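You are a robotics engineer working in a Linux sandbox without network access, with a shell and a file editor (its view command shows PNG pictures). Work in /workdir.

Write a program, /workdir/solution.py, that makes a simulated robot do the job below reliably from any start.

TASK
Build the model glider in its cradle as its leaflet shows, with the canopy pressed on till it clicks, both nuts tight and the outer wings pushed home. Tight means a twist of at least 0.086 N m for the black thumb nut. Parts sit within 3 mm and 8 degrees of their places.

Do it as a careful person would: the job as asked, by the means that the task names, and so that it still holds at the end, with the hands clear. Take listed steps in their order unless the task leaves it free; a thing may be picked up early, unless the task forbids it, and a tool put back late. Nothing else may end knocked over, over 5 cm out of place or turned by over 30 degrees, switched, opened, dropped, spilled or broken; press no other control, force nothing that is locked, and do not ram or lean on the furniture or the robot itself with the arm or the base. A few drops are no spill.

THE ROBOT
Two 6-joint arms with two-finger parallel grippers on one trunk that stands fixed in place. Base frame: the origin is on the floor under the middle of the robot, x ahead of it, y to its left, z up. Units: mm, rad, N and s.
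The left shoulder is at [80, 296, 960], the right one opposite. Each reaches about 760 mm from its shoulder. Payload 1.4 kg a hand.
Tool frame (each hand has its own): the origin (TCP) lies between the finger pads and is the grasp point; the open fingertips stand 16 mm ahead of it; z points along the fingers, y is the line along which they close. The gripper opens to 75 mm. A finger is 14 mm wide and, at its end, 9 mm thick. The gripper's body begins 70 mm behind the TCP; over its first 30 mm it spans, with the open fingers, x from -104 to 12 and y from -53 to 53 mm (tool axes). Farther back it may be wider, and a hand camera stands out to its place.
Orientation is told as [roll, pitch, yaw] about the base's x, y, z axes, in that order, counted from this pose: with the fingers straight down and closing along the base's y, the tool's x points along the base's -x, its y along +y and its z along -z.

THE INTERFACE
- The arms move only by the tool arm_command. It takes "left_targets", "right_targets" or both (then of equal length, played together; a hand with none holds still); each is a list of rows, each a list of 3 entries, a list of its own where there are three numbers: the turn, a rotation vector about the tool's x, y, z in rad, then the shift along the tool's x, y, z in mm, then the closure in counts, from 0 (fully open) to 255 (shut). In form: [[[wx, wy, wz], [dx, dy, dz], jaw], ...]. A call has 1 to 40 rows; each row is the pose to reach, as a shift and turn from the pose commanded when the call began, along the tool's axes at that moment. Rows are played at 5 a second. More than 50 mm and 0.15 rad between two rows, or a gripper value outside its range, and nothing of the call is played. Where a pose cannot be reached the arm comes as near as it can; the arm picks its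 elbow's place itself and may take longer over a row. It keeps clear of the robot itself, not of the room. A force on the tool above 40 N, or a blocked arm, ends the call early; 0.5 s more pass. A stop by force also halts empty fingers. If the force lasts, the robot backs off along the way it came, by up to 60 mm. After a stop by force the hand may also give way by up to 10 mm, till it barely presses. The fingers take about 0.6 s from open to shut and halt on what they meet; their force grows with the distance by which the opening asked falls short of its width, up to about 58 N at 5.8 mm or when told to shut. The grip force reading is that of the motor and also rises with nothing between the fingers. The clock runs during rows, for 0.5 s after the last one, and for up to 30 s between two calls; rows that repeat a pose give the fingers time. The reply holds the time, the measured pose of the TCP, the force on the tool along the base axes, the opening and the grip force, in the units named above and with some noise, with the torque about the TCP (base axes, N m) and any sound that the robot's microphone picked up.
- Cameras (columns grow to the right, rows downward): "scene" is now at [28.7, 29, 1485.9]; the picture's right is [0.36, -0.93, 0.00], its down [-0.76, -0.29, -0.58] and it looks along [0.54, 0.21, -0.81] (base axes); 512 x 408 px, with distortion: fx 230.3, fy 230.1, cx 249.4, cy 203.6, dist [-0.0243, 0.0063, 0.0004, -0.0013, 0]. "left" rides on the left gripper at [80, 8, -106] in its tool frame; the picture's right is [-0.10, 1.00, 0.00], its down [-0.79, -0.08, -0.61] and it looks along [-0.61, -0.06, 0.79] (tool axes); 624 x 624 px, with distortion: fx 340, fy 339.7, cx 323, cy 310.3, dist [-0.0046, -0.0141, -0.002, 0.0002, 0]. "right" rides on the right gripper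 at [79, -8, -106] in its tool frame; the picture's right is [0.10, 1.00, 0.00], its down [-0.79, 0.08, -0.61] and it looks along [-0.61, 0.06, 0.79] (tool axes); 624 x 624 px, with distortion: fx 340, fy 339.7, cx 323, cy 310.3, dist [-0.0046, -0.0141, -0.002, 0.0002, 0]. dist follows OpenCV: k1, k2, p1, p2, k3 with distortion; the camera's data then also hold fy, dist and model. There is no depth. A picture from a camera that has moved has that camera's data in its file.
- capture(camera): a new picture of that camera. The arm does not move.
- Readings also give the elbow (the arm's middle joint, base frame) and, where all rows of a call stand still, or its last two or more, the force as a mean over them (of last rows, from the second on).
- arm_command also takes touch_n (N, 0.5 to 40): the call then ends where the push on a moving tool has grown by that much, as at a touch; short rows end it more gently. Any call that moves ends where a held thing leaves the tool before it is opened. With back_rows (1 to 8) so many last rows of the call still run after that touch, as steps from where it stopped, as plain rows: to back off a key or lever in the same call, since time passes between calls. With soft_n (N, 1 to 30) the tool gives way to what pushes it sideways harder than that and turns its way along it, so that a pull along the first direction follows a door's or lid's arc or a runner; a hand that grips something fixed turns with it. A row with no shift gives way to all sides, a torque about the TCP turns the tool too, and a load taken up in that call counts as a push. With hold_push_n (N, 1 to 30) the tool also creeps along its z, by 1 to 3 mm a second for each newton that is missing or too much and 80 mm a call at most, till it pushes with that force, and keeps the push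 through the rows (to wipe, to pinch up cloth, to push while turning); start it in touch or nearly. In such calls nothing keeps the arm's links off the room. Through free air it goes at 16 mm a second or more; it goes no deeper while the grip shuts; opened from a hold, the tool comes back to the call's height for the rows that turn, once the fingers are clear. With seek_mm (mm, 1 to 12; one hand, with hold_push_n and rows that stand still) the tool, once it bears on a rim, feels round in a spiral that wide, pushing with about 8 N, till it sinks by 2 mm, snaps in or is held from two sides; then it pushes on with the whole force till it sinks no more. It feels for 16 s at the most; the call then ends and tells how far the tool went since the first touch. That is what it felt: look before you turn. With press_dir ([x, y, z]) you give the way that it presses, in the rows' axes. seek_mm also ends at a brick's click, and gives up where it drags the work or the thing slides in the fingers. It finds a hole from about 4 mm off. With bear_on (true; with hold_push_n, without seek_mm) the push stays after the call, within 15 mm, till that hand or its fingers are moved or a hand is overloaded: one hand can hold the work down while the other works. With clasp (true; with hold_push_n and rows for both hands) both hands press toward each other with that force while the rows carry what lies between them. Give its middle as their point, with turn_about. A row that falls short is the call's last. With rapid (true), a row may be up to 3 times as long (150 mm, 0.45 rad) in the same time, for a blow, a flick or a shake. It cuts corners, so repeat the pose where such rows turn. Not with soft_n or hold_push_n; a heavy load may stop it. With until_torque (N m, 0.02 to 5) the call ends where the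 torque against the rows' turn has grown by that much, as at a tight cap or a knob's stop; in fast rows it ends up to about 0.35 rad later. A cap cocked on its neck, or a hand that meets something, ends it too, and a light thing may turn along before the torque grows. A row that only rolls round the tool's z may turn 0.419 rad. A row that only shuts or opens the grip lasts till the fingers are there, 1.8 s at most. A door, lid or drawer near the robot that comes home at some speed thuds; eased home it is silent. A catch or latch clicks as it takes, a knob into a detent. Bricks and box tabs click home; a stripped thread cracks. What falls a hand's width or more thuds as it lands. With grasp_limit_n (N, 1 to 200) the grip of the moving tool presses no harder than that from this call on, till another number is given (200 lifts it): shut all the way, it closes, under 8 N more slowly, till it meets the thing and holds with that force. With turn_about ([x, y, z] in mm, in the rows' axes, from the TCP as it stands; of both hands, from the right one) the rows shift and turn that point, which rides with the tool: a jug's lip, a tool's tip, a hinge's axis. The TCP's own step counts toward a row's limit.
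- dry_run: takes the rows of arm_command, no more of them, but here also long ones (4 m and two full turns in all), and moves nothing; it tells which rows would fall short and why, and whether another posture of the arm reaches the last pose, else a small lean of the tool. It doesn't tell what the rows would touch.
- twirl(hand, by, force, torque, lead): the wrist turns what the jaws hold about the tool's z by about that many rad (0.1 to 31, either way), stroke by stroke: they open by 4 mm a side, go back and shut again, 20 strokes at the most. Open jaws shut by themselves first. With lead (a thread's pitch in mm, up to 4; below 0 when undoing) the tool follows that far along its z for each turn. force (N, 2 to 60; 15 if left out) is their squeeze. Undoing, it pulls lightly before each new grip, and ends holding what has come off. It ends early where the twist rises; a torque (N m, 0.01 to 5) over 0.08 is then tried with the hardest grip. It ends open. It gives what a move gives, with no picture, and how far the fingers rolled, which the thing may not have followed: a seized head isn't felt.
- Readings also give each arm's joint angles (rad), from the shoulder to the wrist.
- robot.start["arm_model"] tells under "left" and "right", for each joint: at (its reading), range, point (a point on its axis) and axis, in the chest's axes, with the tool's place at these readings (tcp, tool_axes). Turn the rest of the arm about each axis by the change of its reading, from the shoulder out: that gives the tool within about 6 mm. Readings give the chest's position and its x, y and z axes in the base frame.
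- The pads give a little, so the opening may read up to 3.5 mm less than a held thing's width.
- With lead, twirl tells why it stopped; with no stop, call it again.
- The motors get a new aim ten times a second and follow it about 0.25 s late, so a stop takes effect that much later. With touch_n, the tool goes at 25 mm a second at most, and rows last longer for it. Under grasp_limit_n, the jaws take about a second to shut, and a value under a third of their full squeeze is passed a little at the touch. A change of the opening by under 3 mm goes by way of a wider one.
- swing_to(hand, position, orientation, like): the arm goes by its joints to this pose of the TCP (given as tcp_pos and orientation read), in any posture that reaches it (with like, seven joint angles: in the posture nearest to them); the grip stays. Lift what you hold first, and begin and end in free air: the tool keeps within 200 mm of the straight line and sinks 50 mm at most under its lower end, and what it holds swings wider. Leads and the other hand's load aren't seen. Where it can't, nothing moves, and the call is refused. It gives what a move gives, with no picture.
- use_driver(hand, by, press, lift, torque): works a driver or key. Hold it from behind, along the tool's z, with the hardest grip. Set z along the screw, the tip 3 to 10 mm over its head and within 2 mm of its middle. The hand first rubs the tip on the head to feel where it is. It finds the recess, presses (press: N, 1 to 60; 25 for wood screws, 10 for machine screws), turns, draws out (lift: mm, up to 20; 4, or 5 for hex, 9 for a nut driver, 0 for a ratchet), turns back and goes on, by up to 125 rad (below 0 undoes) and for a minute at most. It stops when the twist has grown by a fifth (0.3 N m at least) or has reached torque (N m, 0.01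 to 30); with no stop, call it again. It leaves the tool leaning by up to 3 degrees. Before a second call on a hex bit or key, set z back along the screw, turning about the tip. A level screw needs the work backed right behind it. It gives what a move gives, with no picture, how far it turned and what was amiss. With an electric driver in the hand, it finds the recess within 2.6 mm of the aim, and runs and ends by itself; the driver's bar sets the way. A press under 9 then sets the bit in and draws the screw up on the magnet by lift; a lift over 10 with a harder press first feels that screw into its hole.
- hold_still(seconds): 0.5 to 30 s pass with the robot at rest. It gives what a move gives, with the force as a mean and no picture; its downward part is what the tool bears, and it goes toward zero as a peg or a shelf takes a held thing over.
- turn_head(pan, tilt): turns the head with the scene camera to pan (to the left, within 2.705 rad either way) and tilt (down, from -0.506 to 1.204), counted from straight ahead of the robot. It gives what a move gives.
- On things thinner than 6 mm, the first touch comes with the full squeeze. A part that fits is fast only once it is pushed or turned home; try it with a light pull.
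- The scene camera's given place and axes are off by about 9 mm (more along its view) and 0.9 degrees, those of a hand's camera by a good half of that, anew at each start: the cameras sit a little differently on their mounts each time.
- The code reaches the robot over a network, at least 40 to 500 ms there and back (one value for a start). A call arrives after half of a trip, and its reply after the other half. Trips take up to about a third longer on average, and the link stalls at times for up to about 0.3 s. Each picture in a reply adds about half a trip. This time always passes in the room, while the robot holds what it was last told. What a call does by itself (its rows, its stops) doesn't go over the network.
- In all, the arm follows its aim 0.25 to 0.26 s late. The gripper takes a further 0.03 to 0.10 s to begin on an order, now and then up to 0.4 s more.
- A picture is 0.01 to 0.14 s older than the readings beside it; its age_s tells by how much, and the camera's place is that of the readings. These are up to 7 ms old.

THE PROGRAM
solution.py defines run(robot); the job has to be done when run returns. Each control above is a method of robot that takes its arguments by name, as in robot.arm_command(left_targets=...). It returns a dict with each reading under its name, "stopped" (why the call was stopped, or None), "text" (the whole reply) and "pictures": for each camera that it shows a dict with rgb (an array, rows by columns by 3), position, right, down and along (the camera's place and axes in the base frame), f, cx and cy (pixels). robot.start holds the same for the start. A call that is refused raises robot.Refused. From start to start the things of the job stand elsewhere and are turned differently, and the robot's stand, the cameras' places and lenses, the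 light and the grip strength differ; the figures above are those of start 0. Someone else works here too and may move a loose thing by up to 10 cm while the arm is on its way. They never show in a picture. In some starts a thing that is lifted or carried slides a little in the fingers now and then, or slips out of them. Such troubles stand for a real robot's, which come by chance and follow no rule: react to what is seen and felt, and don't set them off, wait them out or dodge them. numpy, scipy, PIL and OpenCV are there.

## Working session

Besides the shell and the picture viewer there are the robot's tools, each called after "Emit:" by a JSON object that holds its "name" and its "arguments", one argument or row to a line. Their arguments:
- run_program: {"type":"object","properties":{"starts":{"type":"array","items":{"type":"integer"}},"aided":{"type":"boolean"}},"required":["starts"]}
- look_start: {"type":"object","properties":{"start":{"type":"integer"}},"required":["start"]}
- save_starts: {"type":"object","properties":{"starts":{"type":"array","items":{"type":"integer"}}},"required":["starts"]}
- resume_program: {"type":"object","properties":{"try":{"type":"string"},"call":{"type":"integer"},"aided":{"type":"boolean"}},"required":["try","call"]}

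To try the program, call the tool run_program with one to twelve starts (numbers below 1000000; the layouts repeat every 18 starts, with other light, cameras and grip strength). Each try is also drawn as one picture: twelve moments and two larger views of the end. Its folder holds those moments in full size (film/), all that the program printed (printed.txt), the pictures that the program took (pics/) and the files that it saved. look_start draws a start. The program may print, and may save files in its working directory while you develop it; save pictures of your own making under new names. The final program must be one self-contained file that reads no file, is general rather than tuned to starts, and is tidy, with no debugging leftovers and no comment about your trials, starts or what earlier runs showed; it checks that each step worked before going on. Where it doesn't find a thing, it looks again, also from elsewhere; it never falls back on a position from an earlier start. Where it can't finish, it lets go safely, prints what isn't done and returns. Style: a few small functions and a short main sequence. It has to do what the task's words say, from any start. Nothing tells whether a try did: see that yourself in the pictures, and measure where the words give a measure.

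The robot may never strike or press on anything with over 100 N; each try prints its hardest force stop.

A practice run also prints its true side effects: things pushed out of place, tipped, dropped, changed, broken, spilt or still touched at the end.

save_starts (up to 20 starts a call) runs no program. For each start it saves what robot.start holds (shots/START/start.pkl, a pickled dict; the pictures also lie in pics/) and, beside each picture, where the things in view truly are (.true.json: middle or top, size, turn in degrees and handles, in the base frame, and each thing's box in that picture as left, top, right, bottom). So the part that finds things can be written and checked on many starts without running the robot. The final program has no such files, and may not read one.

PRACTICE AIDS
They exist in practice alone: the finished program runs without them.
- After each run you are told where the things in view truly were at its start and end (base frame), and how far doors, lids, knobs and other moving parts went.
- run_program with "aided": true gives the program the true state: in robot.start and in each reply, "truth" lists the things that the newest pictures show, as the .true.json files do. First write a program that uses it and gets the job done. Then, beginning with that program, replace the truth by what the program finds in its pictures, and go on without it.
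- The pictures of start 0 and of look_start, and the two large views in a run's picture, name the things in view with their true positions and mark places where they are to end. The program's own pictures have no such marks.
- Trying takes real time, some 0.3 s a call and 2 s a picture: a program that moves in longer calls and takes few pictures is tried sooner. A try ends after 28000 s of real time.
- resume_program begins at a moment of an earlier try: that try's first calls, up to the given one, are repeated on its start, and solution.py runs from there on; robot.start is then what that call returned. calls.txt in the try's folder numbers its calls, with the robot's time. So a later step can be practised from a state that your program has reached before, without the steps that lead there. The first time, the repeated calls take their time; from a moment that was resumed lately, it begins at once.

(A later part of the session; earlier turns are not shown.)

```bash
cd /workdir; cat src/45_parts.py src/50_bench.py
```

```text
# ---------------------------------------------------------------- the parts, how to hold them and where they go

Grip, Site = namedtuple('Grip', 'tool width cost sidelong', defaults=[False]), namedtuple('Site', 'pose rest')
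ACROSS, ALONG, AROUND = np.radians([0, 180]), np.radians([90, 270]), np.radians(np.arange(0, 360, 15))
SIDES, DOWNWARD = [(0, 1, 0), (0, -1, 0)], np.array([0.0, 0, -1])
THIN = 4  # the pads give so much that the opening does not tell of anything thinner between them
LIFT = np.outer((0, 15, 50), UP)
DIHEDRAL, THREAD, PIN, TAIL_HOLE = 0.12, 5.5, 6.3, pose((-7.2, 0, 0))


def fingertips_at(x, y, floor, yaw, tilt):
    """The tool's pose with the pads about x and y and the fingertips down to the floor. The tilt is about the line of closing."""
    height = floor + 5 * np.cos(tilt) + 6 * abs(np.sin(tilt))
    return pose((x, y, height), rz(yaw) @ ry(-tilt) @ DOWN) @ pose((0, 0, -11))


def backward(tool):
    """The steepest way up that keeps the open fingers on either side of what is between them."""
    return unit(UP - tool[:3, 1] * tool[2, 1])


def hold(surface, tool, cost, sidelong=False):
    """Yields the grip that the fingers get at about this pose, unless something wider would come between them."""
    side, across, depth = apply(inv(tool), surface).T
    between = (side < 6) & (side > 0.87 * depth - 20.5) & (abs(depth) < 16)
    held, on_pads = across[between], across[between & (side > -6)]
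    if len(on_pads) and np.ptp(held) < np.ptp(on_pads) + 4:
        yield Grip(tool @ pose((0, (held.min() + held.max()) / 2, 0)), np.ptp(held), cost, sidelong)


def grips(surface, spots, yaws, tilt_cost):
    """Ways to hold a surface from above, at spots of (x, y, floor, cost), or at a pinch a little short of them."""
    for (*spot, cost), yaw, tilt, short in product(spots, yaws, np.radians(range(-45, 66, 5)), (0, 4)):
        yield from hold(surface, pose(rz(yaw) @ (-short, 0, 0)) @ fingertips_at(*spot, yaw, tilt), cost + tilt_cost * tilt ** 2 + 0.6 * short)


def sidelong_grips(surface, points, closings, cost):
    """Ways to hold a surface from any side, about one of the points, with the jaws closing along one of these lines."""
    for point, closing, sign, angle, past in product(points, closings, (1, -1), np.radians(range(0, 360, 6)), (5, 2.5, 0)):
        tool = pose(point, turn_onto(closing, (0, sign, 0)) @ ry(angle)) @ pose((0, 0, past - 16))
        yield from (grip for grip in hold(surface, tool, cost + (5 - past) ** 2 / 16, True) if separation(grip.tool, tool) < 4)


def swivel(angle):
    """A turn of the tailplane about the hole for its stud."""
    return TAIL_HOLE @ pose(turn=rz(angle)) @ inv(TAIL_HOLE)


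class Socket(namedtuple('Socket', 'body seat depth way push')):
    """Where a part goes: its pose on the body, how deep it goes in along which of its own axes, and how far the hand pushes on."""

    @property
    def pose(self):
        return self.body.pose @ self.seat

    @property
    def inward(self):
        return self.pose[:3, :3] @ self.way

    def tool(self, arm, before, aside=0):
        """The tool's pose that holds the load so far before the seat. At the end of the arm's reach the load leans a little."""
        place = self.pose[:3, 3] - before * self.inward + aside
        tools = np.array([pose(place, ry(-lean) @ self.pose[:3, :3]) for lean in np.radians(range(8))]) @ inv(arm.load.place)
        return tools[np.minimum(leeway(arm.solve_roughly(pose((4, 0, 0)) @ tools)), 0.04).argmax()]


class Part(Thing):
    """A part of the glider. Its seat is its place on the body that takes it; it goes in by its depth, along its way.
    It goes in just as well with any of its turns about the vertical, and at a pinch askew, to be twisted home later.
    It rests on its holder, if it has one, at that height. Should it fall, one of its falls tells which side of it comes to lie lowest."""

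    def __init__(self, name, shape, body, seat, depth, spots, yaws=ACROSS,
                 turns=(0,), askew=(), holder=None, height=0, way=(0, 0, -1), push=6, dullness=1, roll=2, hole=None, clamps=None, squeeze=75, tilt_cost=1,
                 falls=(), sidelong=()):
        super().__init__(name, shape)
        surface = np.vstack([shape.points, shape.skin])
        self.grips = [*grips(surface, spots, yaws, tilt_cost), *(grip for holds in sidelong for grip in sidelong_grips(surface, *holds))]
        self.falls = [np.eye(3), *(turn_onto(DOWNWARD, lowest) for lowest in falls)]
        self.turns = np.array([pose(turn=rz(turn)) for turn in turns])
        self.seatings = np.array([*self.turns, *(raised(swivel(angle), PIN) for angle in askew)])
        self.body, self.seat, self.depth, self.way, self.hole, self.clamps = body, seat, depth, np.array(way, float), hole, clamps
        self.holder, self.upright = holder and Thing(name + "'s holder", holder), pose((0, 0, TABLE + height))
        self.push, self.dullness, self.roll, self.squeeze = push, dullness, roll, squeeze
        self.rest, self.origin, self.grasped = self.upright, None, None
        self.hints, self.last_seen, self.misses, self.seen_from = [], [], [], None

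    @property
    def lying(self):
        """Its pose, with the height and slant that its way of resting gives it."""
        shift = self.pose @ inv(self.rest)
        level = pose(turn=rz(heading(shift))) @ self.rest
        return pose((self.middle - apply(level, self.shape.middle)) * (1, 1, 0)) @ level

    @property
    def berth(self):
        return 4 * (self.name == 'pod' and self.parent is None)

    @property
    def on_holder(self):
        return self.holder is not None and self.rest is self.upright

    @property
    def engaged(self):
        """Whether it sticks in its socket, at least part of the way."""
        return norm((self.pose - self.goal)[:3, 3]) < self.depth + 4

    @property
    def slid(self):
        """Whether it has moved much in the fingers."""
        return separation(inv(self.grasped), inv(self.place), 30) > 6

    @property
    def mishaps(self):
        """The turns and heights in which it may lie after a fall. The pod needs no more than a push for that."""
        if self.grasped is None:
            return [(turn, 0) for turn in self.falls[1:3] if self.name == 'pod']
        on_plate = [(self.falls[0], self.goal[2, 3] - THREAD - TABLE)] if self.clamps and self.body.parent else []
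        return [*product(self.falls, {0, 8, self.upright[2, 3] - TABLE}), *on_plate]

    def credit(self, where):
        """How far a find there is to be trusted: less, if that is far from where the part has been, or where it was missed."""
        middle = apply(where, self.shape.middle)
        away = min((norm((middle - seen)[:2]) for seen in self.last_seen), default=0)
        return np.interp(away, (130, 280), (1, 0.8)) * 0.85 ** sum(norm(middle - miss) < 18 for miss in self.misses)

    def standing(self, turn):
        """Its pose, turned so, with its middle over the origin and its lowest point level with it."""
        corners = self.shape.corners @ turn.T
        return pose(-np.r_[(turn @ self.shape.middle)[:2], corners[:, 2].min()], turn)

    def forget(self, missed=False):
        """Notes that its place is not known. If it was missed there, what looks like it there is trusted less from now on."""
        if self.place is not None:
            self.last_seen.append(self.middle)
            self.misses += [self.middle] * missed
        self.parent = self.place = None

    @property
    def goal(self):
        return (self.body.goal if self.body.parent is None and isinstance(self.body, Part) else self.body.pose) @ self.seat

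    @property
    def entry(self):
        """Shifts from the goal that the hand passes through."""
        mouth = self.goal[:3, :3] @ self.way * -(self.depth + 12)
        return [*LIFT[:2], mouth, mouth + (0, 0, 25)]


def glider_parts(cradle):
    """The parts in the order of the leaflet."""
    def by_chord(rear, spans, shallow):
        spots = [(rear, y, floor, abs(y) / 40 + cost) for y, (floor, cost) in product(spans, ((-3, 0), (0.9, shallow)))]
        return dict(spots=spots, yaws=ALONG, height=18, push=4.5)

    def nut(name, plate, x, z):
        return Part(name, nut_shape(), fuselage, pose((x, 0, z + THREAD)), 3.5, [(0, 0, 1.3, 0)], AROUND,
                    turns=AROUND, push=3.5, hole=pose(), clamps=plate, squeeze=3)

    def wing(colour, side):
        rails = [box(-30, 30, side * y0, side * y1, -18, top) for y0, y1, top in ((13, 133, -12), (19, 27, 0), (119, 127, 0))]
        spots = [(28, side * y, floor, cost) for y, floor, cost in ((10, -3, 0), (38, -3, 0.5), (60, -3, 1), (38, 1, 1.5), (10, 1, 1.5), (60, 1, 2))]
        return Part(colour + ' wing', wing_shape(colour, side), centre, pose((0, side * 45.6, -0.3), rx(side * DIHEDRAL)), 25, spots, ALONG,
                    holder=Shape([('', rail) for rail in rails]), height=18, way=(0, -side, 0), push=9,
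                    sidelong=[([(0, side * y, -5) for y in (38, 60, 82)], [(0.96, 0, 0.28), (0.96, 0, -0.28)], 1)])

    by_ends = [([(0, 0, z) for z in (4, 11, 18, 21)], [(1, 0, 0)], 0.5)]
    fuselage = Part('fuselage', fuselage_shape(), cradle, pose((4.6, 0, 29.8)), 9.5, [(20, 0, 13, 0), (-5, 0, 13, 0.5), (-25, 0, 13, 1)],
                    holder=trestle_shape(), height=16)
    centre = Part('wing centre', centre_shape(), fuselage, pose((29.5, 0, 45.7)), 17.5,
                  holder=rack_shape(-41, 130, 50, 30), **by_chord(28, (20, -20, 40, -40), 2))
    parts = [fuselage,
             Part('battery', battery_shape(), fuselage, pose((-34.65, 0, 15.7)), 14, [(0, 0, 16.5, 0)], turns=ACROSS,
                  falls=SIDES[:1], sidelong=by_ends),
             Part('weight', weight_shape(), fuselage, pose((-68.6, 0, 16.2)), 13.5, [(0, 0, 16.5, 0)], AROUND, turns=AROUND,
                  falls=SIDES[:1], sidelong=by_ends),
             Part('canopy', canopy_shape(), fuselage, pose((-50, 0, 29.8)), 11, [(8, 0, 2.5, 0)], push=10),
             Part('tailplane', tailplane_shape(), fuselage, pose((182.25, 0, 31.5)), 13.5, holder=rack_shape(-128, 43, 50, 30),
                  hole=TAIL_HOLE, askew=np.outer((0.35, 0.6, 0.85, 1.1), (1, -1)).flat, **by_chord(21, (0, 7, -7), 0.6)),
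             centre, nut('wing nut', 'wing centre', 19.3, 55.7), nut('tail nut', 'tailplane', 175.05, 37.3),
             Part('fin', fin_shape(), fuselage, pose((216.9, 0, 31.5)), 11, [(8, 0, 22, 0), (13, 0, 35, 0.2), (3, 0, 22, 0.5), (7, 0, 35, 0.6), (11, 0, 42, 0.9)], holder=stand_shape(), height=20,
                  falls=SIDES, sidelong=[([(x, y, z) for (x, z), y in product(((12, 22), (15, 35)), (2.5, -2.5))], [(0.98, 0, -0.2)], 0)]),
             Part('pod', pod_shape(), fuselage, pose((74.1, 0, 33.7)), 12, [(-1, 0, 42, 0)], dullness=1.25, roll=7, tilt_cost=3,
                  falls=[(-0.51, 0.845, -0.15), (-0.51, -0.845, -0.15), (0.9, 0.2, -0.38), (0.9, -0.2, -0.38), (-0.96, 0, -0.29)],
                  sidelong=[([(0, 0, 29)], [UP], 0.5), *(([(22.1, 20 * side, 48.75)], [(0.94, 0, -0.34 * side)], 0.3) for side in (1, -1))]),
             wing('green', 1), wing('red', -1)]
    return {part.name: part for part in parts}


def fixtures(cradle):
    """What the hands keep clear of besides the parts: the leaflet, the other kits on the table, and the robot's trunk."""
    blocks = {'leaflet': apply(pose((227, 0, 0), ry(0.64)), box(0, 60, -135, 255, 0, 340)), 'building board': box(-125, 90, 415, 800, 0, 20),
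              'other kits': box(-130, 300, 465, 800, 0, 55)}
    found = [Thing(name, Shape([('white', block)]), cradle.pose) for name, block in blocks.items()]
    return [*found, Thing('trunk', Shape([('black', box(-200, 130, -380, 380, 600, 1060))]), pose())]
# ---------------------------------------------------------------- the bench: what is where, and ways between

SURE, LIKELY = 0.95, 0.72  # what a find must be worth to end a search, and to count at all
SIGHT = np.array([-0.22, 0, 0.975])


def gaps(bodies, obstacles, most):
    """How near shapes at poses come to the table and to each obstacle."""
    found = np.full(1 + len(obstacles), float(most))
    for shape, where in bodies:
        found[0] = min(found[0], apply(where, shape.corners)[:, 2].min() - TABLE)
        for k, thing in enumerate(obstacles, 1):
            between, far = inv(thing.pose) @ where, most + thing.berth
            if thing.shape.gap(apply(between, shape.middle)[None], shape.radius + far) < shape.radius + far:
                gap = min(thing.shape.gap(apply(between, shape.probes), far), shape.gap(apply(inv(between), thing.shape.probes), far))
                found[k] = min(found[k], gap - thing.berth)
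    return found


def hand_at(arm, tool, width):
    return [(arm.shape, tool)] + [(finger.shape, tool @ pose((0, side * width / 2, 0))) for side, finger in arm.fingers.items()]


def is_hidden(point, camera, obstacles):
    return any(thing.shape.hides(apply(inv(thing.pose), [point]), apply(inv(thing.pose), camera[:3, 3]), 2)[0] for thing in obstacles)


class Bench:
    """The robot's arms and all that is known to be on the table."""

    def __init__(self, robot):
        self.robot = robot
        self.arms = [Arm(robot, 'left', 1), Arm(robot, 'right', -1)]
        self.cradle = Thing('cradle', cradle_shape())
        self.parts, self.fixtures, self.stand_place = glider_parts(self.cradle), [], None

    @property
    def things(self):
        holders = [part.holder for part in self.parts.values() if part.holder]
        return [thing for thing in (self.cradle, *self.parts.values(), *holders) if thing.place is not None]

    def nearest_arm(self, point):
        return min(self.arms, key=lambda arm: norm(arm.pose[:3, 3] - point))

    def obstacles(self, *ignored):
        arms = [arm for arm in self.arms if arm in ignored]
        return [thing for thing in self.things if thing not in ignored and not any(map(thing.rides_on, arms))] + self.fixtures

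    def clearance(self, arm, joints):
        tool = arm.tool(joints)
        load = [(arm.load.shape, tool @ arm.load.place)] if arm.load else []
        return gaps(hand_at(arm, tool, arm.width) + load, self.obstacles(arm), 25).min()

    def travel(self, arm, end):
        """Takes the arm to these joints by the lowest clear way, with the other arm out of it."""
        for other in self.arms:
            if other is not arm and abs(other.joints - self.parking(other)).max() > 0.1 and not other.load:
                self.travel_alone(other, self.parking(other))
        self.travel_alone(arm, end)

    def travel_alone(self, arm, end):
        if leeway(end) < 0:
            raise OutOfReach(f'the {arm.name} arm cannot reach that far')
        wanted, ways = min(self.clearance(arm, arm.joints), self.clearance(arm, end)) - 2, []
        for lift in [*np.outer((0, 0.08, 0.16, 0.28, 0.45), (0, 1, 0, 0, 0, 0)), *np.outer((0.15, 0.3, 0.5), (0, 1, -0.9, 0, 0, 0))]:
            corners = [arm.joints - lift, end - lift, end] if lift.any() else [end]
            path = [joints for start, stop in pairwise([arm.joints, *corners]) for joints in steps_between(start, stop, 25)]
            ways.append((min(self.clearance(arm, joints) for joints in path), corners))
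            if ways[-1][0] >= wanted:
                break
        clear, corners = max(ways, key=lambda way: way[0])
        if clear < min(wanted, 4):
            raise OutOfReach(f'the {arm.name} arm has no clear way')
        arm.follow(corners)

    @staticmethod
    def parking(arm):
        return np.array([arm.side * 0.9, 0.0, 1.6, 1.3, 0, 0])

    def views(self, arm, point, distance):
        """Joints at which the camera has the point in the open part of its picture, the plainest views first."""
        azimuth, found = np.arctan2(*(point - arm.shoulder[:3, 3])[1::-1]), []
        for turn, lean, tilt in product(np.radians([0, 40, -40, 80, -80]), np.radians([0, 20, -20, 40, -40]), np.radians(np.arange(-15, 61, 15))):
            tool = pose(point, rz(azimuth + turn) @ rx(lean) @ ry(-tilt) @ DOWN) @ pose(-arm.mount[:3, 3] - distance * SIGHT)
            joints = arm.solve(tool)
            if leeway(joints) > 0.15 and tool[2, 3] > TABLE + 130 and self.clearance(arm, joints) >= 25:
                found.append((tilt ** 2 + lean ** 2 + 0.2 * turn ** 2, joints))
        return [joints for _, joints in sorted(found, key=lambda view: view[0])]

    def tour(self, arm, views):
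        """Yields a picture from each of these views that the arm can get to."""
        for view in views:
            with suppress(OutOfReach):
                self.travel(arm, view)
                yield arm.look()

    def look_around(self, arm, point, blockers, count):
        """Takes a picture from where the arm is, and then, one by one, so many from other places. Yields whether the arm has moved."""
        arm.look()
        yield False
        views = [view for view in self.views(arm, point, 250) if not is_hidden(point, arm.tool(view) @ arm.mount, blockers)]
        for _ in islice(self.tour(arm, views[::max(1, min(4, len(views) // count))]), count):
            yield True

    @staticmethod
    def is_apart(point, things):
        return all(thing.shape.gap(apply(inv(thing.pose), point[None]), 3) > 2 for thing in things if 'holder' not in thing.name)

    def search(self, picture, thing, rest, sigma, rider=None):
        """Looks for the thing, with what may come with it, all over a picture. Returns what the best find is worth, and its pose."""
        def find(guess):
            trial = Thing(thing.name, thing.shape, guess)
            riders = [Thing('rider', *rider, trial)] if rider else []
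            for scale in (1, 0.5):
                support = fit([picture], trial, sigma * scale, [trial, *riders, *others], pose(trial.middle, rz(heading(guess @ inv(rest)))))
            shown = picture.shows(apply(trial.pose, thing.shape.skin), others).mean()
            apart = self.is_apart(trial.middle, others + self.fixtures)
            return apart * (support + colour_scores(picture, thing.shape, trial.pose[None])[0] / 2) * min(1, 0.35 + shown) * (shown > 0.45), trial.pose

        others = [other for other in self.things if not other.rides_on(thing) and other is not getattr(thing, 'holder', None)]
        worth, where = max([(0, None), *map(find, guesses(picture, thing.shape, rest, others))], key=lambda found: found[0])
        if worth < 0.45:
            return worth, where
        middle, turns = pose(apply(where, thing.shape.middle)), (np.pi,) if worth > SURE else (np.pi, 0.5, -0.5, 1.1, -1.1, 2.6, -2.6)
        return max([(worth, where), *(find(middle @ pose(turn=rz(turn)) @ inv(middle) @ where) for turn in turns)], key=lambda found: found[0])

    def find_cradle(self):
        shot = self.robot.start['pictures']['scene']
        for pan in (0, 0.4, -0.4, None):
            worth, where = self.search(Picture(shot, camera_pose(shot)), self.cradle, pose((0, 0, TABLE)), spread((6, 6, 1), (0.5, 0.5, 3)))
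            if worth > 0.9:
                self.cradle.place = self.cradle.anchor = pose((*where[:2, 3], TABLE), rz(heading(where)))
                self.fixtures = fixtures(self.cradle)
                return
            if pan is None:
                raise Trouble('the cradle was not found')
            for arm in self.arms:
                self.travel_alone(arm, self.parking(arm))
            self.robot.turn_head(pan=pan, tilt=1.0)
            shot = self.robot.capture(camera='scene')['pictures']['scene']

    def sight_cradle(self, picture, unsure):
        """Where a picture shows the cradle, and how sure that is."""
        home, finds = self.cradle.anchor, [(0, None)]
        for guess in [home, *(guesses(picture, self.cradle.shape, pose((0, 0, TABLE)), [], 3) if unsure > 0.2 else [])]:
            trial = Thing('cradle', self.cradle.shape, guess)
            for sigma in (spread(3 + 9 * unsure, 0.5 + 2 * unsure), spread(2 + 4 * unsure, 0.7 + unsure), spread(2, 0.7)):
                support = fit([picture], trial, sigma, [trial])
            if separation(trial.pose, home, 250) < 25 + 70 * unsure:
                finds.append((support, trial.pose))
        return max(finds, key=lambda find: find[0])

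    def calibrate(self, arm):
        """Looks at the cradle from very different postures, to learn how far the arm's readings are off."""
        shots = [self.robot.start['pictures'][arm.name]]
        arm.find_fingers(shots)
        views = self.views(arm, apply(self.cradle.pose, (60, 0, 10)), 310)
        chosen = views[:1]
        for _ in range(16):
            chosen.append(max(views, key=lambda view: min(norm((view - old) * (1, 1, 1, 1, 1.5, 0.6)) for old in chosen)))
        for picture in self.tour(arm, chosen):
            shots.append(picture.shot)
            support, where = self.sight_cradle(picture, 0.5 ** len(arm.sightings))
            if support: show(self, Thing('cradle', self.cradle.shape, where), [picture], self.cradle.anchor, support)  #dev
            if support > 0.62:
                arm.sightings.append((picture.joints, inv(picture.camera) @ where))
                arm.calibrate(self.cradle.anchor)
            if len(arm.sightings) == 6:
                break
        if len(arm.sightings) < 4:
            raise Trouble(f'the {arm.name} camera does not make out the cradle')
        arm.find_fingers(shots)
        arm.calibrate(self.cradle.anchor)

    def spot(self, picture, part, least):
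        """Looks for a loose part all over a picture, and notes where it is, if the find is worth more than the least. Returns that worth, or else 0."""
        def find(rest, slant, in_holder=None):
            sigma, rider = spread((4, 4, 1 + slant), (0.3 + slant, 0.3 + slant, 5)), part.holder and in_holder is not None and (part.holder.shape, in_holder)
            worth, where = self.search(picture, part, rest, sigma, rider)
            return worth and worth * (1 - slant / 50) * part.credit(where), where, where if slant else rest, in_holder

        finds = [find(part.upright, 0, pose(-np.array(slot))) for slot in [(0, 0, 0), SPARE_SLOT][:1 + (part.name == 'fin')]]
        if max(found[0] for found in finds) < SURE:
            finds += [find(pose((0, 0, TABLE + height)) @ part.standing(turn), 7 * (height > 0)) for turn, height in part.mishaps]
        worth, where, rest, in_holder = max(finds, key=lambda found: found[0])
        if worth > 0.6: show(self, Thing(part.name, part.shape, where), [picture], where, worth)  #dev
        if worth * part.dullness > 0.55:
            part.hints.append((worth, apply(where, part.shape.middle)))
        worth = worth and worth * part.dullness * np.interp(norm(where[:3, 3] - picture.eye), (400, 550), (1, 0.7))
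        if worth <= least:
            return 0
        part.rest, part.place, part.seen_from = rest, where, picture.eye
        if part.on_holder and (part.origin is None or part.name == 'fin'):
            part.holder.place = part.lying @ in_holder
        return worth

    def survey(self, parts):
        """Looks over the table, from one place after another, and closer wherever a part may have shown, until all are found for sure or all has been seen twice."""
        def look_at(point, distance, choice):
            for arm in sorted(self.arms, key=lambda arm: -arm.side * point[1]):
                for picture in self.tour(arm, self.views(arm, point, distance)[choice:choice + 3]):
                    best.update({part: self.spot(picture, part, best[part]) or best[part] for part in parts if best[part] < SURE})
                    return

        best = dict.fromkeys(parts, LIKELY)
        for part in parts:
            part.forget()
            part.hints = []
        spots = [(80, -170), (80, 140), (60, 330), (60, -300), (190, 280), (0, 0), (190, -200), (-50, 230), (-50, -180), (-100, 340)]
        haunts = [(x, y, TABLE + 10) for part in parts for x, y, _ in part.last_seen[:-3:-1]]
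        for choice in (0, 4):
            for point in np.array([*haunts, *apply(self.cradle.pose, [(x, y, 0) for x, y in spots])]):
                if min(best.values()) < 0.85:
                    look_at(point, 330, choice)
            for part, rank in product(parts, range(3)):
                if best[part] < SURE and part.hints:
                    part.hints.sort(key=lambda hint: hint[0])
                    look_at(part.hints.pop()[1], 250, choice + 3 * rank)
        say('SURVEY', ' '.join('%s %.2f' % (part.name[:6], best[part]) for part in parts if best[part] < 1.1), loud=True)  #dev
        if any(part.place is None for part in parts):
            raise Trouble(' and '.join(f'the {part.name}' for part in parts if part.place is None) + ' could not be found')
```

```bash
cd /workdir; cat src/55_plan.py src/70_main.py
```

```text
# ---------------------------------------------------------------- choosing arm and grip

Plan = namedtuple('Plan', 'cost arm grip goal')
ROOM = 8  # by this much the jaws stand wider than what they are to take
AWKWARD = 5.6  # a plan that costs more is worth a detour
HEADINGS = np.radians([0, 45, -45, 90, -90, 135, -135, 180])
FINGER_EDGE = pose((13.8, 0, -7.7))  # the tool, from the point of the fingers' far edge with which they push


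def strain(arm, tools, way):
    """For poses of the tool, a cost for how near the joints come to their limits."""
    least = np.min([leeway(arm.solve_roughly(pose(shift) @ tools)) for shift in way], axis=0)
    return np.where(least > 0.04, 0.1 / np.maximum(least, 0.04), np.inf)


def crowding(arm, tool, width, way, obstacles, weights=1):
    """A cost for how near the hand comes to the table and the obstacles on its way."""
    nearest = 10
    for shift in way:
        nearest = np.minimum(nearest, gaps(hand_at(arm, pose(shift + shift[2] * (backward(tool) - UP)) @ tool, width + ROOM), obstacles, 10))
        if nearest.min() < 0.8:
            return np.inf
    return (weights * (10 - nearest) ** 2).sum() / 100


def hindrance(arm, part, grip, where, way, obstacles):
    """The crowding of the hand that has the part there. What the part does not rest on is known less well, and counts for more."""
    near = [thing for thing in obstacles if thing.shape.gap(apply(inv(thing.pose), (where @ grip.tool)[None, :3, 3]), 220) < 220]
    weights = np.array([1, 1, *(1 if way is not LIFT or (part.holder and 'holder' in thing.name) else 4 for thing in near)])
    return crowding(arm, where @ grip.tool, grip.width, way, [Thing(part.name, part.shape, where), *near], weights)


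def can_bring(bench, arm, where, way):
    """Whether the hand has the reach and the room to bring its load there, as it now sits in the fingers."""
    grip = Grip(inv(arm.load.place), arm.width, 0)
    return strain(arm, where @ grip.tool, way) + hindrance(arm, arm.load, grip, where, way, bench.obstacles(arm)) < np.inf


def best_plan(arms, part, start, ends, entry, obstacles):
    """The best arm and grip with which the part can be taken at the start and brought to one of the ends, or None."""
    def room(arm, grip, where, way):
        key = tuple((where @ grip.tool).round(1).flat)
        if key not in known:
            known[key] = hindrance(arm, part, grip, where, way, obstacles)
        return known[key]

    choice = [grip for grip in part.grips if not grip.sidelong or (
        start[2, 2] < 0.97 and (grip.width > THIN or entry is LIFT) and all(where[2] @ grip.tool[:, 2] < -0.35 for where in (start, ends[0]))
        and gaps(hand_at(arms[0], start @ grip.tool, grip.width + ROOM), [], 1)[0] > 0.8)]
    tools = np.array([grip.tool for grip in choice])
    costs = np.array([strain(arm, start @ tools, LIFT) + strain(arm, ends[:, None] @ tools, entry) for arm in arms])
    costs += np.add.outer([(end[2, 3] > ends[0, 2, 3] + 3) * (1.5 + abs(heading(end))) for end in ends], [grip.cost for grip in choice])
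    known, best = {}, Plan(np.inf, None, None, None)
    for a, e, g in zip(*np.unravel_index(np.argsort(costs, axis=None), costs.shape)):
        arm, grip, cost = arms[a], choice[g], costs[a, e, g]
        if cost >= best.cost or (best.arm and len(known) > 100):
            break
        cost += room(arm, grip, start, LIFT)
        cost += cost < best.cost and is_hidden(apply(start, part.shape.middle), raised(start @ grip.tool @ arm.mount, 30), obstacles)
        if cost < best.cost and cost + room(arm, grip, ends[e], entry) < best.cost:
            best = Plan(cost + room(arm, grip, ends[e], entry), arm, grip, ends[e])
    return best if best.arm else None


def hinders(bench, other, part):
    """Whether it is the other part that keeps the hands from taking this one, or from bringing it to its seat."""
    return any(best_plan(bench.arms, part, part.lying, ends, way, bench.obstacles(part, other))
               and not best_plan(bench.arms, part, part.lying, ends, way, bench.obstacles(part))
               for ends, way in ((part.lying[None], LIFT), (part.goal @ part.seatings, part.entry)))


def when_due(bench, part):
    """The obstacles as they will stand when it is the part's turn."""
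    parts, fin = list(bench.parts.values()), bench.parts['fin']
    earlier = [other for other in parts[:parts.index(part)] if other.parent is None]
    spare = [Thing('fin', fin.shape, fin.holder.pose @ pose(SPARE_SLOT))] if parts.index(part) < parts.index(fin) else []
    return bench.obstacles(part, *earlier) + spare + [Thing(other.name, other.shape, other.goal) for other in earlier]


def free_spots(bench, part):
    """A few roomy spots on the table, and for a part that has toppled, two more that both arms can reach."""
    others, spots, chosen = bench.obstacles(part) + when_due(bench, part), [], []
    for x, y in product(range(-220, 141, 20), range(-400, 381, 20)):
        spot = apply(bench.cradle.anchor, (x, y, 0))
        room = min(other.shape.distance(apply(inv(other.pose), [spot + (0, 0, 10)]))[0] for other in others)
        if room > part.shape.radius + 12:
            spots.append((spot, min(room, 80), x > -80 and y > -280 and abs(y) > 100))
    usual = sorted((item for item in spots if item[2]), key=lambda item: abs(item[0][0] - 400) + abs(item[0][1] - 200) / 2 - 3 * item[1])
    shared = sorted(spots, key=lambda item: 2 * abs(item[0][0] - 350) + abs(item[0][1]) - 3 * item[1])
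    for choice, count in ((usual, 3), (shared, 5 * (part.pose[2, 2] < 0.8))):
        for spot, *_ in choice:
            if len(chosen) < count and all(norm(spot - other) > 70 for other in chosen):
                chosen.append(spot)
    return chosen


def stopovers(bench, part):
    """Poses to which the part can be moved, to be taken anew."""
    if part.name == 'fin' and part.on_holder:
        nudged = [pose((x, y, 0)) @ bench.stand_place for x, y in ((0, 22), (-24, 24), (-34, 0), (0, 35), (24, 24), (0, -22))]
        return [part.holder.pose @ pose(SPARE_SLOT)] + [
            where for where in nudged if gaps([(part.holder.shape, where)], bench.obstacles(part, part.holder), 5)[1:].min() > 2]
    if part.name == 'tailplane' and part.on_holder:
        shifts = product(np.radians((-22, 22, -35, 35, -46, 46, -55, 55)), ((0, 0, 0), (-10, 0, 0), (10, 0, 0)))
        others = bench.obstacles(part, part.holder, bench.parts['wing centre'].holder)
        places = [part.holder.pose @ pose(turn=rz(yaw)) @ pose(shift) for yaw, shift in shifts]
        return [where for where in places if gaps([(part.shape, where)], others, 5)[1:].min() > 4]
    spots = [] if part.name == 'fuselage' else free_spots(bench, part)
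    slots = [part.holder.pose @ pose(slot) for slot in ((0, 0, 0), SPARE_SLOT)] if part.name == 'fin' else []
    turn = max(part.falls, key=lambda turn: turn[2] @ part.lying[2, :3])
    turns = [turn] if turn is part.falls[0] or part.name != 'pod' else [part.falls[0], turn]
    yaws = HEADINGS[:5 if turn is part.falls[0] else 8]
    return slots + [pose(spot, rz(yaw)) @ part.standing(turn) for turn, spot, yaw in product(turns, spots, yaws)]


def plan_onward(bench, part, stopover, obstacles):
    """A plan that takes the part on from a stopover: to its seat, or else, if it is the toppled pod, onto its foot."""
    plan = best_plan(bench.arms, part, stopover, part.goal @ part.seatings, part.entry, obstacles)
    if plan or part.name != 'pod' or stopover[2, 2] > 0.8:
        return plan
    spot = (*apply(stopover, part.shape.middle)[:2], TABLE)
    return best_plan(bench.arms, part, stopover, np.array([pose(spot, rz(yaw)) for yaw in HEADINGS[:5]]), LIFT, obstacles)


def plan_stopover(bench, part, in_the_way):
    """If the part is in the way, or cannot go to its seat well from where it is: a plan that takes it to a better place."""
    later, dragged = when_due(bench, part), part.name == 'tailplane' and part.on_holder
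    overhung = not part.holder and gaps([(part.shape, raised(part.lying, height)) for height in (25, 50)], later, 5)[1:].min() < 5
    direct = not (overhung or in_the_way) and best_plan(bench.arms, part, part.lying, part.goal @ part.seatings, part.entry, later)
    if direct and direct.cost < (4.5 if not part.on_holder else 2.2 if part.name == 'fin' else AWKWARD):
        return None
    best, least = None, direct.cost - 0.5 if direct else np.inf
    for tried, stopover in enumerate(stopovers(bench, part)):
        first = Plan(0, None, None, stopover) if dragged else best_plan(bench.arms, part, part.lying, stopover @ part.turns[:1 if stopover[2, 2] < 0.8 else None], LIFT, bench.obstacles(part))
        second = first and first.cost < least and plan_onward(bench, part, stopover, later)
        if second and max(first.cost, second.cost) < least:
            best, least = first, max(first.cost, second.cost)
        if least < (4.8 if dragged else 2.7 + 0.2 * tried):
            break
    return best


def plan_wrench(bench, plate, goal):
    """A plan to straddle the tailplane slantwise with the open fingers, and so to turn it on its rails as far toward the goal as may be, or None."""
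    step, obstacles, plans = to_step(inv(plate.lying) @ goal), bench.obstacles(plate), []
    skews = np.sign(step[5]) * np.r_[0.58, 0.7, np.linspace(0.82, 0.82 + abs(step[5]), 9)]
    for arm, yaw, tilt in product(bench.arms, ALONG, np.radians(range(0, 56, 5))):
        tools = [fingertips_at(0, 0, 1.5, yaw + skew, tilt) for skew in skews]
        costs = strain(arm, plate.lying @ tools, LIFT)
        costs += [cost < np.inf and crowding(arm, plate.lying @ tool, 75 - ROOM, LIFT[:2], obstacles) for tool, cost in zip(tools, costs)]
        for share, cost in zip(np.arange(1, 9) / 8, np.maximum.accumulate(costs)[3:]):
            plans.append(Plan(cost + tilt ** 2 - 5 * share, arm, Grip(tools[0], 75 - ROOM, 0), plate.lying @ from_step(share * step)))
    plan = min(plans, key=lambda plan: plan.cost)
    return plan if plan.cost < np.inf else None


def plan_poke(bench, plate, poses):
    """The arm, and poses of its tool, that push the tailplane through these poses, with the shut fingers on its leading edge."""
    side, obstacles, best = -np.sign(heading(inv(poses[0]) @ poses[-1])), bench.obstacles(plate), (np.inf, None, None)
    for arm, span, height, yaw, tilt in product(bench.arms, (44, 52), (3, 9), np.radians(range(-45, 46, 15)), np.radians(range(20, 56, 7))):
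        edge = np.array([0.24 * span - 24.2, side * span, height])
        points = [apply(poses[0], edge + (-10, 2 * side, 0)), *(apply(where, edge) for where in poses)]
        tools = np.array([pose(point, rz(yaw) @ ry(-tilt) @ DOWN) @ FINGER_EDGE for point in points])
        cost = strain(arm, tools, LIFT).max() + (tilt - 0.7) ** 2 + 0.3 * yaw ** 2 + height / 10 + span / 40
        cost += cost < best[0] and crowding(arm, tools[0], -ROOM, LIFT, [plate, *obstacles])
        cost += cost < best[0] and max(crowding(arm, tool, -ROOM, LIFT[:1], obstacles) for tool in tools[::-5])
        best = (cost, arm, tools) if cost < best[0] else best
    if not best[1]:
        raise OutOfReach(f'neither arm can push the {plate.name} round')
    say('POKE', best[1].name, '%.1f' % best[0], fmt(to_step(inv(poses[0]) @ best[2][1] @ pose((-13.8, 0, 7.7), DOWN)) * (1, 1, 1, 57, 57, 57), 0), loud=True)  #dev
    return best[1:]


def plan_touch(bench, plate, touches, start, end):
    """A plan to take the plate from the start to the end with one of these touches of the open fingers."""
    touched = copy(plate)
    touched.grips = touches
    plan = best_plan(bench.arms, touched, start, end[None], LIFT, bench.obstacles(plate))
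    if not plan:
        raise OutOfReach(f'neither arm can get at the {plate.name}')
    return plan


def plan_press(bench, plate, start, end):
    """A plan to press on the tailplane with a fingertip on either side of its stud, and to twist it between these angles."""
    touches = [Grip(TAIL_HOLE @ fingertips_at(0, 0, 7.5, yaw, tilt), 30 - ROOM, (tilt - 0.3) ** 2 + 3 * yaw ** 2)
               for yaw, tilt in product(np.radians(range(-40, 41, 10)), np.radians(range(10, 61, 5)))]
    return plan_touch(bench, plate, touches, plate.goal @ swivel(start), plate.goal @ swivel(end))


def plan_squaring(bench, plate):
    """A plan to set the wide open fingers just before the leading edge of the wing centre."""
    touches = [Grip(pose((-35, 0, 4.5), ry(-tilt) @ DOWN) @ FINGER_EDGE, 68 - ROOM, 4 * (tilt - 0.5) ** 2) for tilt in np.radians(range(10, 46, 5))]
    return plan_touch(bench, plate, touches, plate.goal, plate.goal)


def plan_strokes(bench, nut):
    """The arm, and poses of the tool in the seated nut's frame, for the longest clockwise stroke that is within reach and clear."""
    obstacles, runs = bench.obstacles(nut), []
    turns = np.array([pose(turn=rz(angle)) for angle in np.arange(2.6, -2.6, -0.1)])
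    for arm, grip in product(bench.arms, nut.grips):
        if not grip.sidelong and abs(heading(grip.tool[:3, :3] @ DOWN)) < 0.01 and grip.tool[2, 0] < 0.01:
            tool = raised(grip.tool, np.interp(-grip.tool[2, 0], (0.35, 0.7), (4.5, 2.7)))
            tools = raised(nut.goal, -THREAD) @ turns @ tool
            costs = np.where(arm.solve_roughly(tools)[:, 2] > 0.72, strain(arm, tools, LIFT[:2]), np.inf)
            costs = [cost + crowding(arm, raised(at, -1.5), grip.width, LIFT[:1], obstacles) if cost < 2 else np.inf for at, cost in zip(tools, costs)]
            for first, count in product(range(len(turns)), range(6, 25)):
                if first + count <= len(turns):
                    runs.append((grip.cost + max(costs[first:first + count]) + 60 / count, arm, turns[first:first + count] @ tool))
    cost, arm, stroke = min(runs, key=lambda run: run[0])
    if cost == np.inf:
        raise Trouble(f'the {nut.name} cannot be turned')
    return arm, stroke
# ---------------------------------------------------------------- the job

def shift_to_reach(bench, part, in_the_way=False):
    """Moves the part elsewhere, if it is in the way or cannot go to its seat well from where it lies. False if it stays."""
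    plan = plan_stopover(bench, part, in_the_way)
    if plan: say('STOPOVER', part.name, plan.arm and plan.arm.name, '%.1f' % plan.cost, fmt(to_step(inv(part.pose) @ plan.goal if not plan.arm else plan.goal), 1), loud=True)  #dev
    if plan and not plan.arm:
        with suppress(OutOfReach):
            turn_on_rails(bench, part, plan.goal)
    elif plan and part.name == 'fin' and part.on_holder and separation(plan.goal, part.pose) < 60:
        nudge(bench, part, plan.arm, plan.grip, plan.goal)
    elif plan:
        take(bench, part, plan.arm, plan.grip)
        set_down(bench, plan.arm, Site(plan.goal, part.upright if norm(plan.goal[2] - part.upright[2]) < 0.5 else plan.goal))
    return plan is not None


def find_way(bench, part):
    """A plan that takes the part to its seat. If need be, the part or a neighbour of it is moved first."""
    def plan_way():
        return best_plan(bench.arms, part, part.lying, part.goal @ part.seatings, part.entry, bench.obstacles(part))

    plan = plan_way()
    if (not plan or plan.cost > AWKWARD) and shift_to_reach(bench, part):
        plan = plan_way()
    if not plan and part.name == 'pod' and part.rest is not part.upright and shift_to_reach(bench, part):
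        plan = plan_way()
    if plan:
        return plan
    neighbours = [other for other in bench.parts.values() if other is not part and other.parent is None and other.place is not None and not other.holder]
    for other in sorted(neighbours, key=lambda other: min(norm(other.middle - where[:3, 3]) for where in (part.pose, part.goal)))[:2]:
        if hinders(bench, other, part) and shift_to_reach(bench, other, in_the_way=True):
            break
    else:
        part.forget()
    raise Trouble(f'neither arm can bring the {part.name} to its seat')


def put_on(bench, part):
    """Takes the part and puts it on the glider."""
    plan = find_way(bench, part)
    arm, seating = plan.arm, inv(part.goal) @ plan.goal
    say('PLAN', part.name, plan.arm.name, '%.1f' % plan.cost, fmt(to_step(plan.grip.tool @ pose(turn=DOWN)) * (1, 1, 1, 57, 57, 57), 0), 'askew %.2f' % heading(seating) if seating[2, 3] > 1 else '', loud=True)  #dev
    take(bench, part, arm, plan.grip)
    put_in(bench, arm, Socket(part.body, part.seat @ seating, part.depth - seating[2, 3], part.way, part.push * (seating[2, 3] < 1)))
    if part.name == 'canopy' and not arm.clicked:
        part.push += 4
        raise Trouble('the canopy has not clicked')
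    let_go(bench, arm, part.body)
    part.place = part.seat @ seating


def fasten(bench, nut):
    """Tightens the nut. If that clamps the wing centre askew, eases the nut, sets the centre straight and tightens anew."""
    plate = bench.parts[nut.clamps]
    tighten(bench, nut)
    for _ in range(2):
        if plate.name == 'wing centre' and abs(heading(plate.place)) > 0.0105:
            ease(bench, nut)
            with suppress(OutOfReach):
                set_straight(bench, plate)
            tighten(bench, nut)


def assemble(bench, part):
    """Mounts the part, and checks that it sits."""
    if isinstance(part.body, Part) and part.body.parent is None:
        assemble(bench, part.body)
    if part.parent is None:
        put_on(bench, part)
    if 'nut' in part.name:
        fasten(bench, part)
    if part.name == 'tailplane':
        twist_home(bench, part)
    check_seat(bench, part)


def free_hands(bench):
    """Puts back what a hand still holds, and takes the hands off the work."""
    for arm in bench.arms:
        if not arm.holds:
            arm.lose_load()
        if arm.load:
            draw_out(bench, arm)
            set_down(bench, arm, arm.load.origin)
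        elif arm.jaw:
            let_go(bench, arm, None)


def find_again(bench, part):
    """Looks for a lost part: at its seat, if it was last seen about there, and then all over the table."""
    seat = apply(part.goal, part.shape.middle)
    if norm((part.last_seen[-1] - seat)[:2]) < 40 + part.depth and not any(norm(miss - seat) < 20 for miss in part.misses):
        part.put(part.goal, part.body)
        with suppress(Trouble):
            check_seat(bench, part)
    if part.place is None:
        if len(part.misses) > 3:
            raise Trouble(f'the {part.name} could not be found')
        bench.survey([part])
        if part.grasped is not None or part.rest is not part.upright:
            pin_down(bench, part)


def persist(step, bench, part, tries):
    """Does a step. After a trouble, frees the hands, looks for the part if need be, and tries anew."""
    for _ in range(tries):
        try:
            free_hands(bench)
            if part.place is None:
                find_again(bench, part)
            return step(bench, part)
        except Trouble as trouble:
            say('TROUBLE', part.name, trouble, loud=True)  #dev
            last = trouble
            if 'could not be found' in str(trouble):
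                break
    raise last


def get_ready(bench):
    """Finds the cradle and the parts, and moves those parts that would be hard to get at later."""
    bench.find_cradle()
    for arm in bench.arms:
        arm.renew_aim()
    for arm in bench.arms:
        bench.calibrate(arm)
    bench.survey(list(bench.parts.values()))
    bench.stand_place = bench.parts['fin'].holder.pose
    snapshot(bench, 'surveyed')  #dev
    for name in ('battery', 'weight', 'canopy', 'wing nut', 'tail nut', 'pod', 'fin', 'tailplane'):
        with suppress(Trouble):
            persist(shift_to_reach, bench, bench.parts[name], 3)


def withdraw(bench):
    """Parks the arms. A part that will not go back to where it was is laid on the table."""
    for _ in range(4):
        with suppress(Trouble):
            free_hands(bench)
            for arm in bench.arms:
                bench.travel_alone(arm, bench.parking(arm))
            return
        for part in (arm.load for arm in bench.arms if arm.load):
            for spot in free_spots(bench, part)[:1]:
                part.origin = Site(*2 * [pose(spot) @ part.standing(part.pose[:3, :3])])


def run(robot):
    bench = Bench(robot)
    to_do = list(bench.parts.values())
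    try:
        get_ready(bench)
        while to_do:
            persist(assemble, bench, to_do[0], 10)
            snapshot(bench, to_do[0].name)  #dev
            to_do.pop(0)
    except Trouble as trouble:
        print(f'Stopped, as {trouble}. Not done:', ', '.join(part.name for part in to_do))
        say('STOPPED', trouble, loud=True)  #dev
    withdraw(bench)
```

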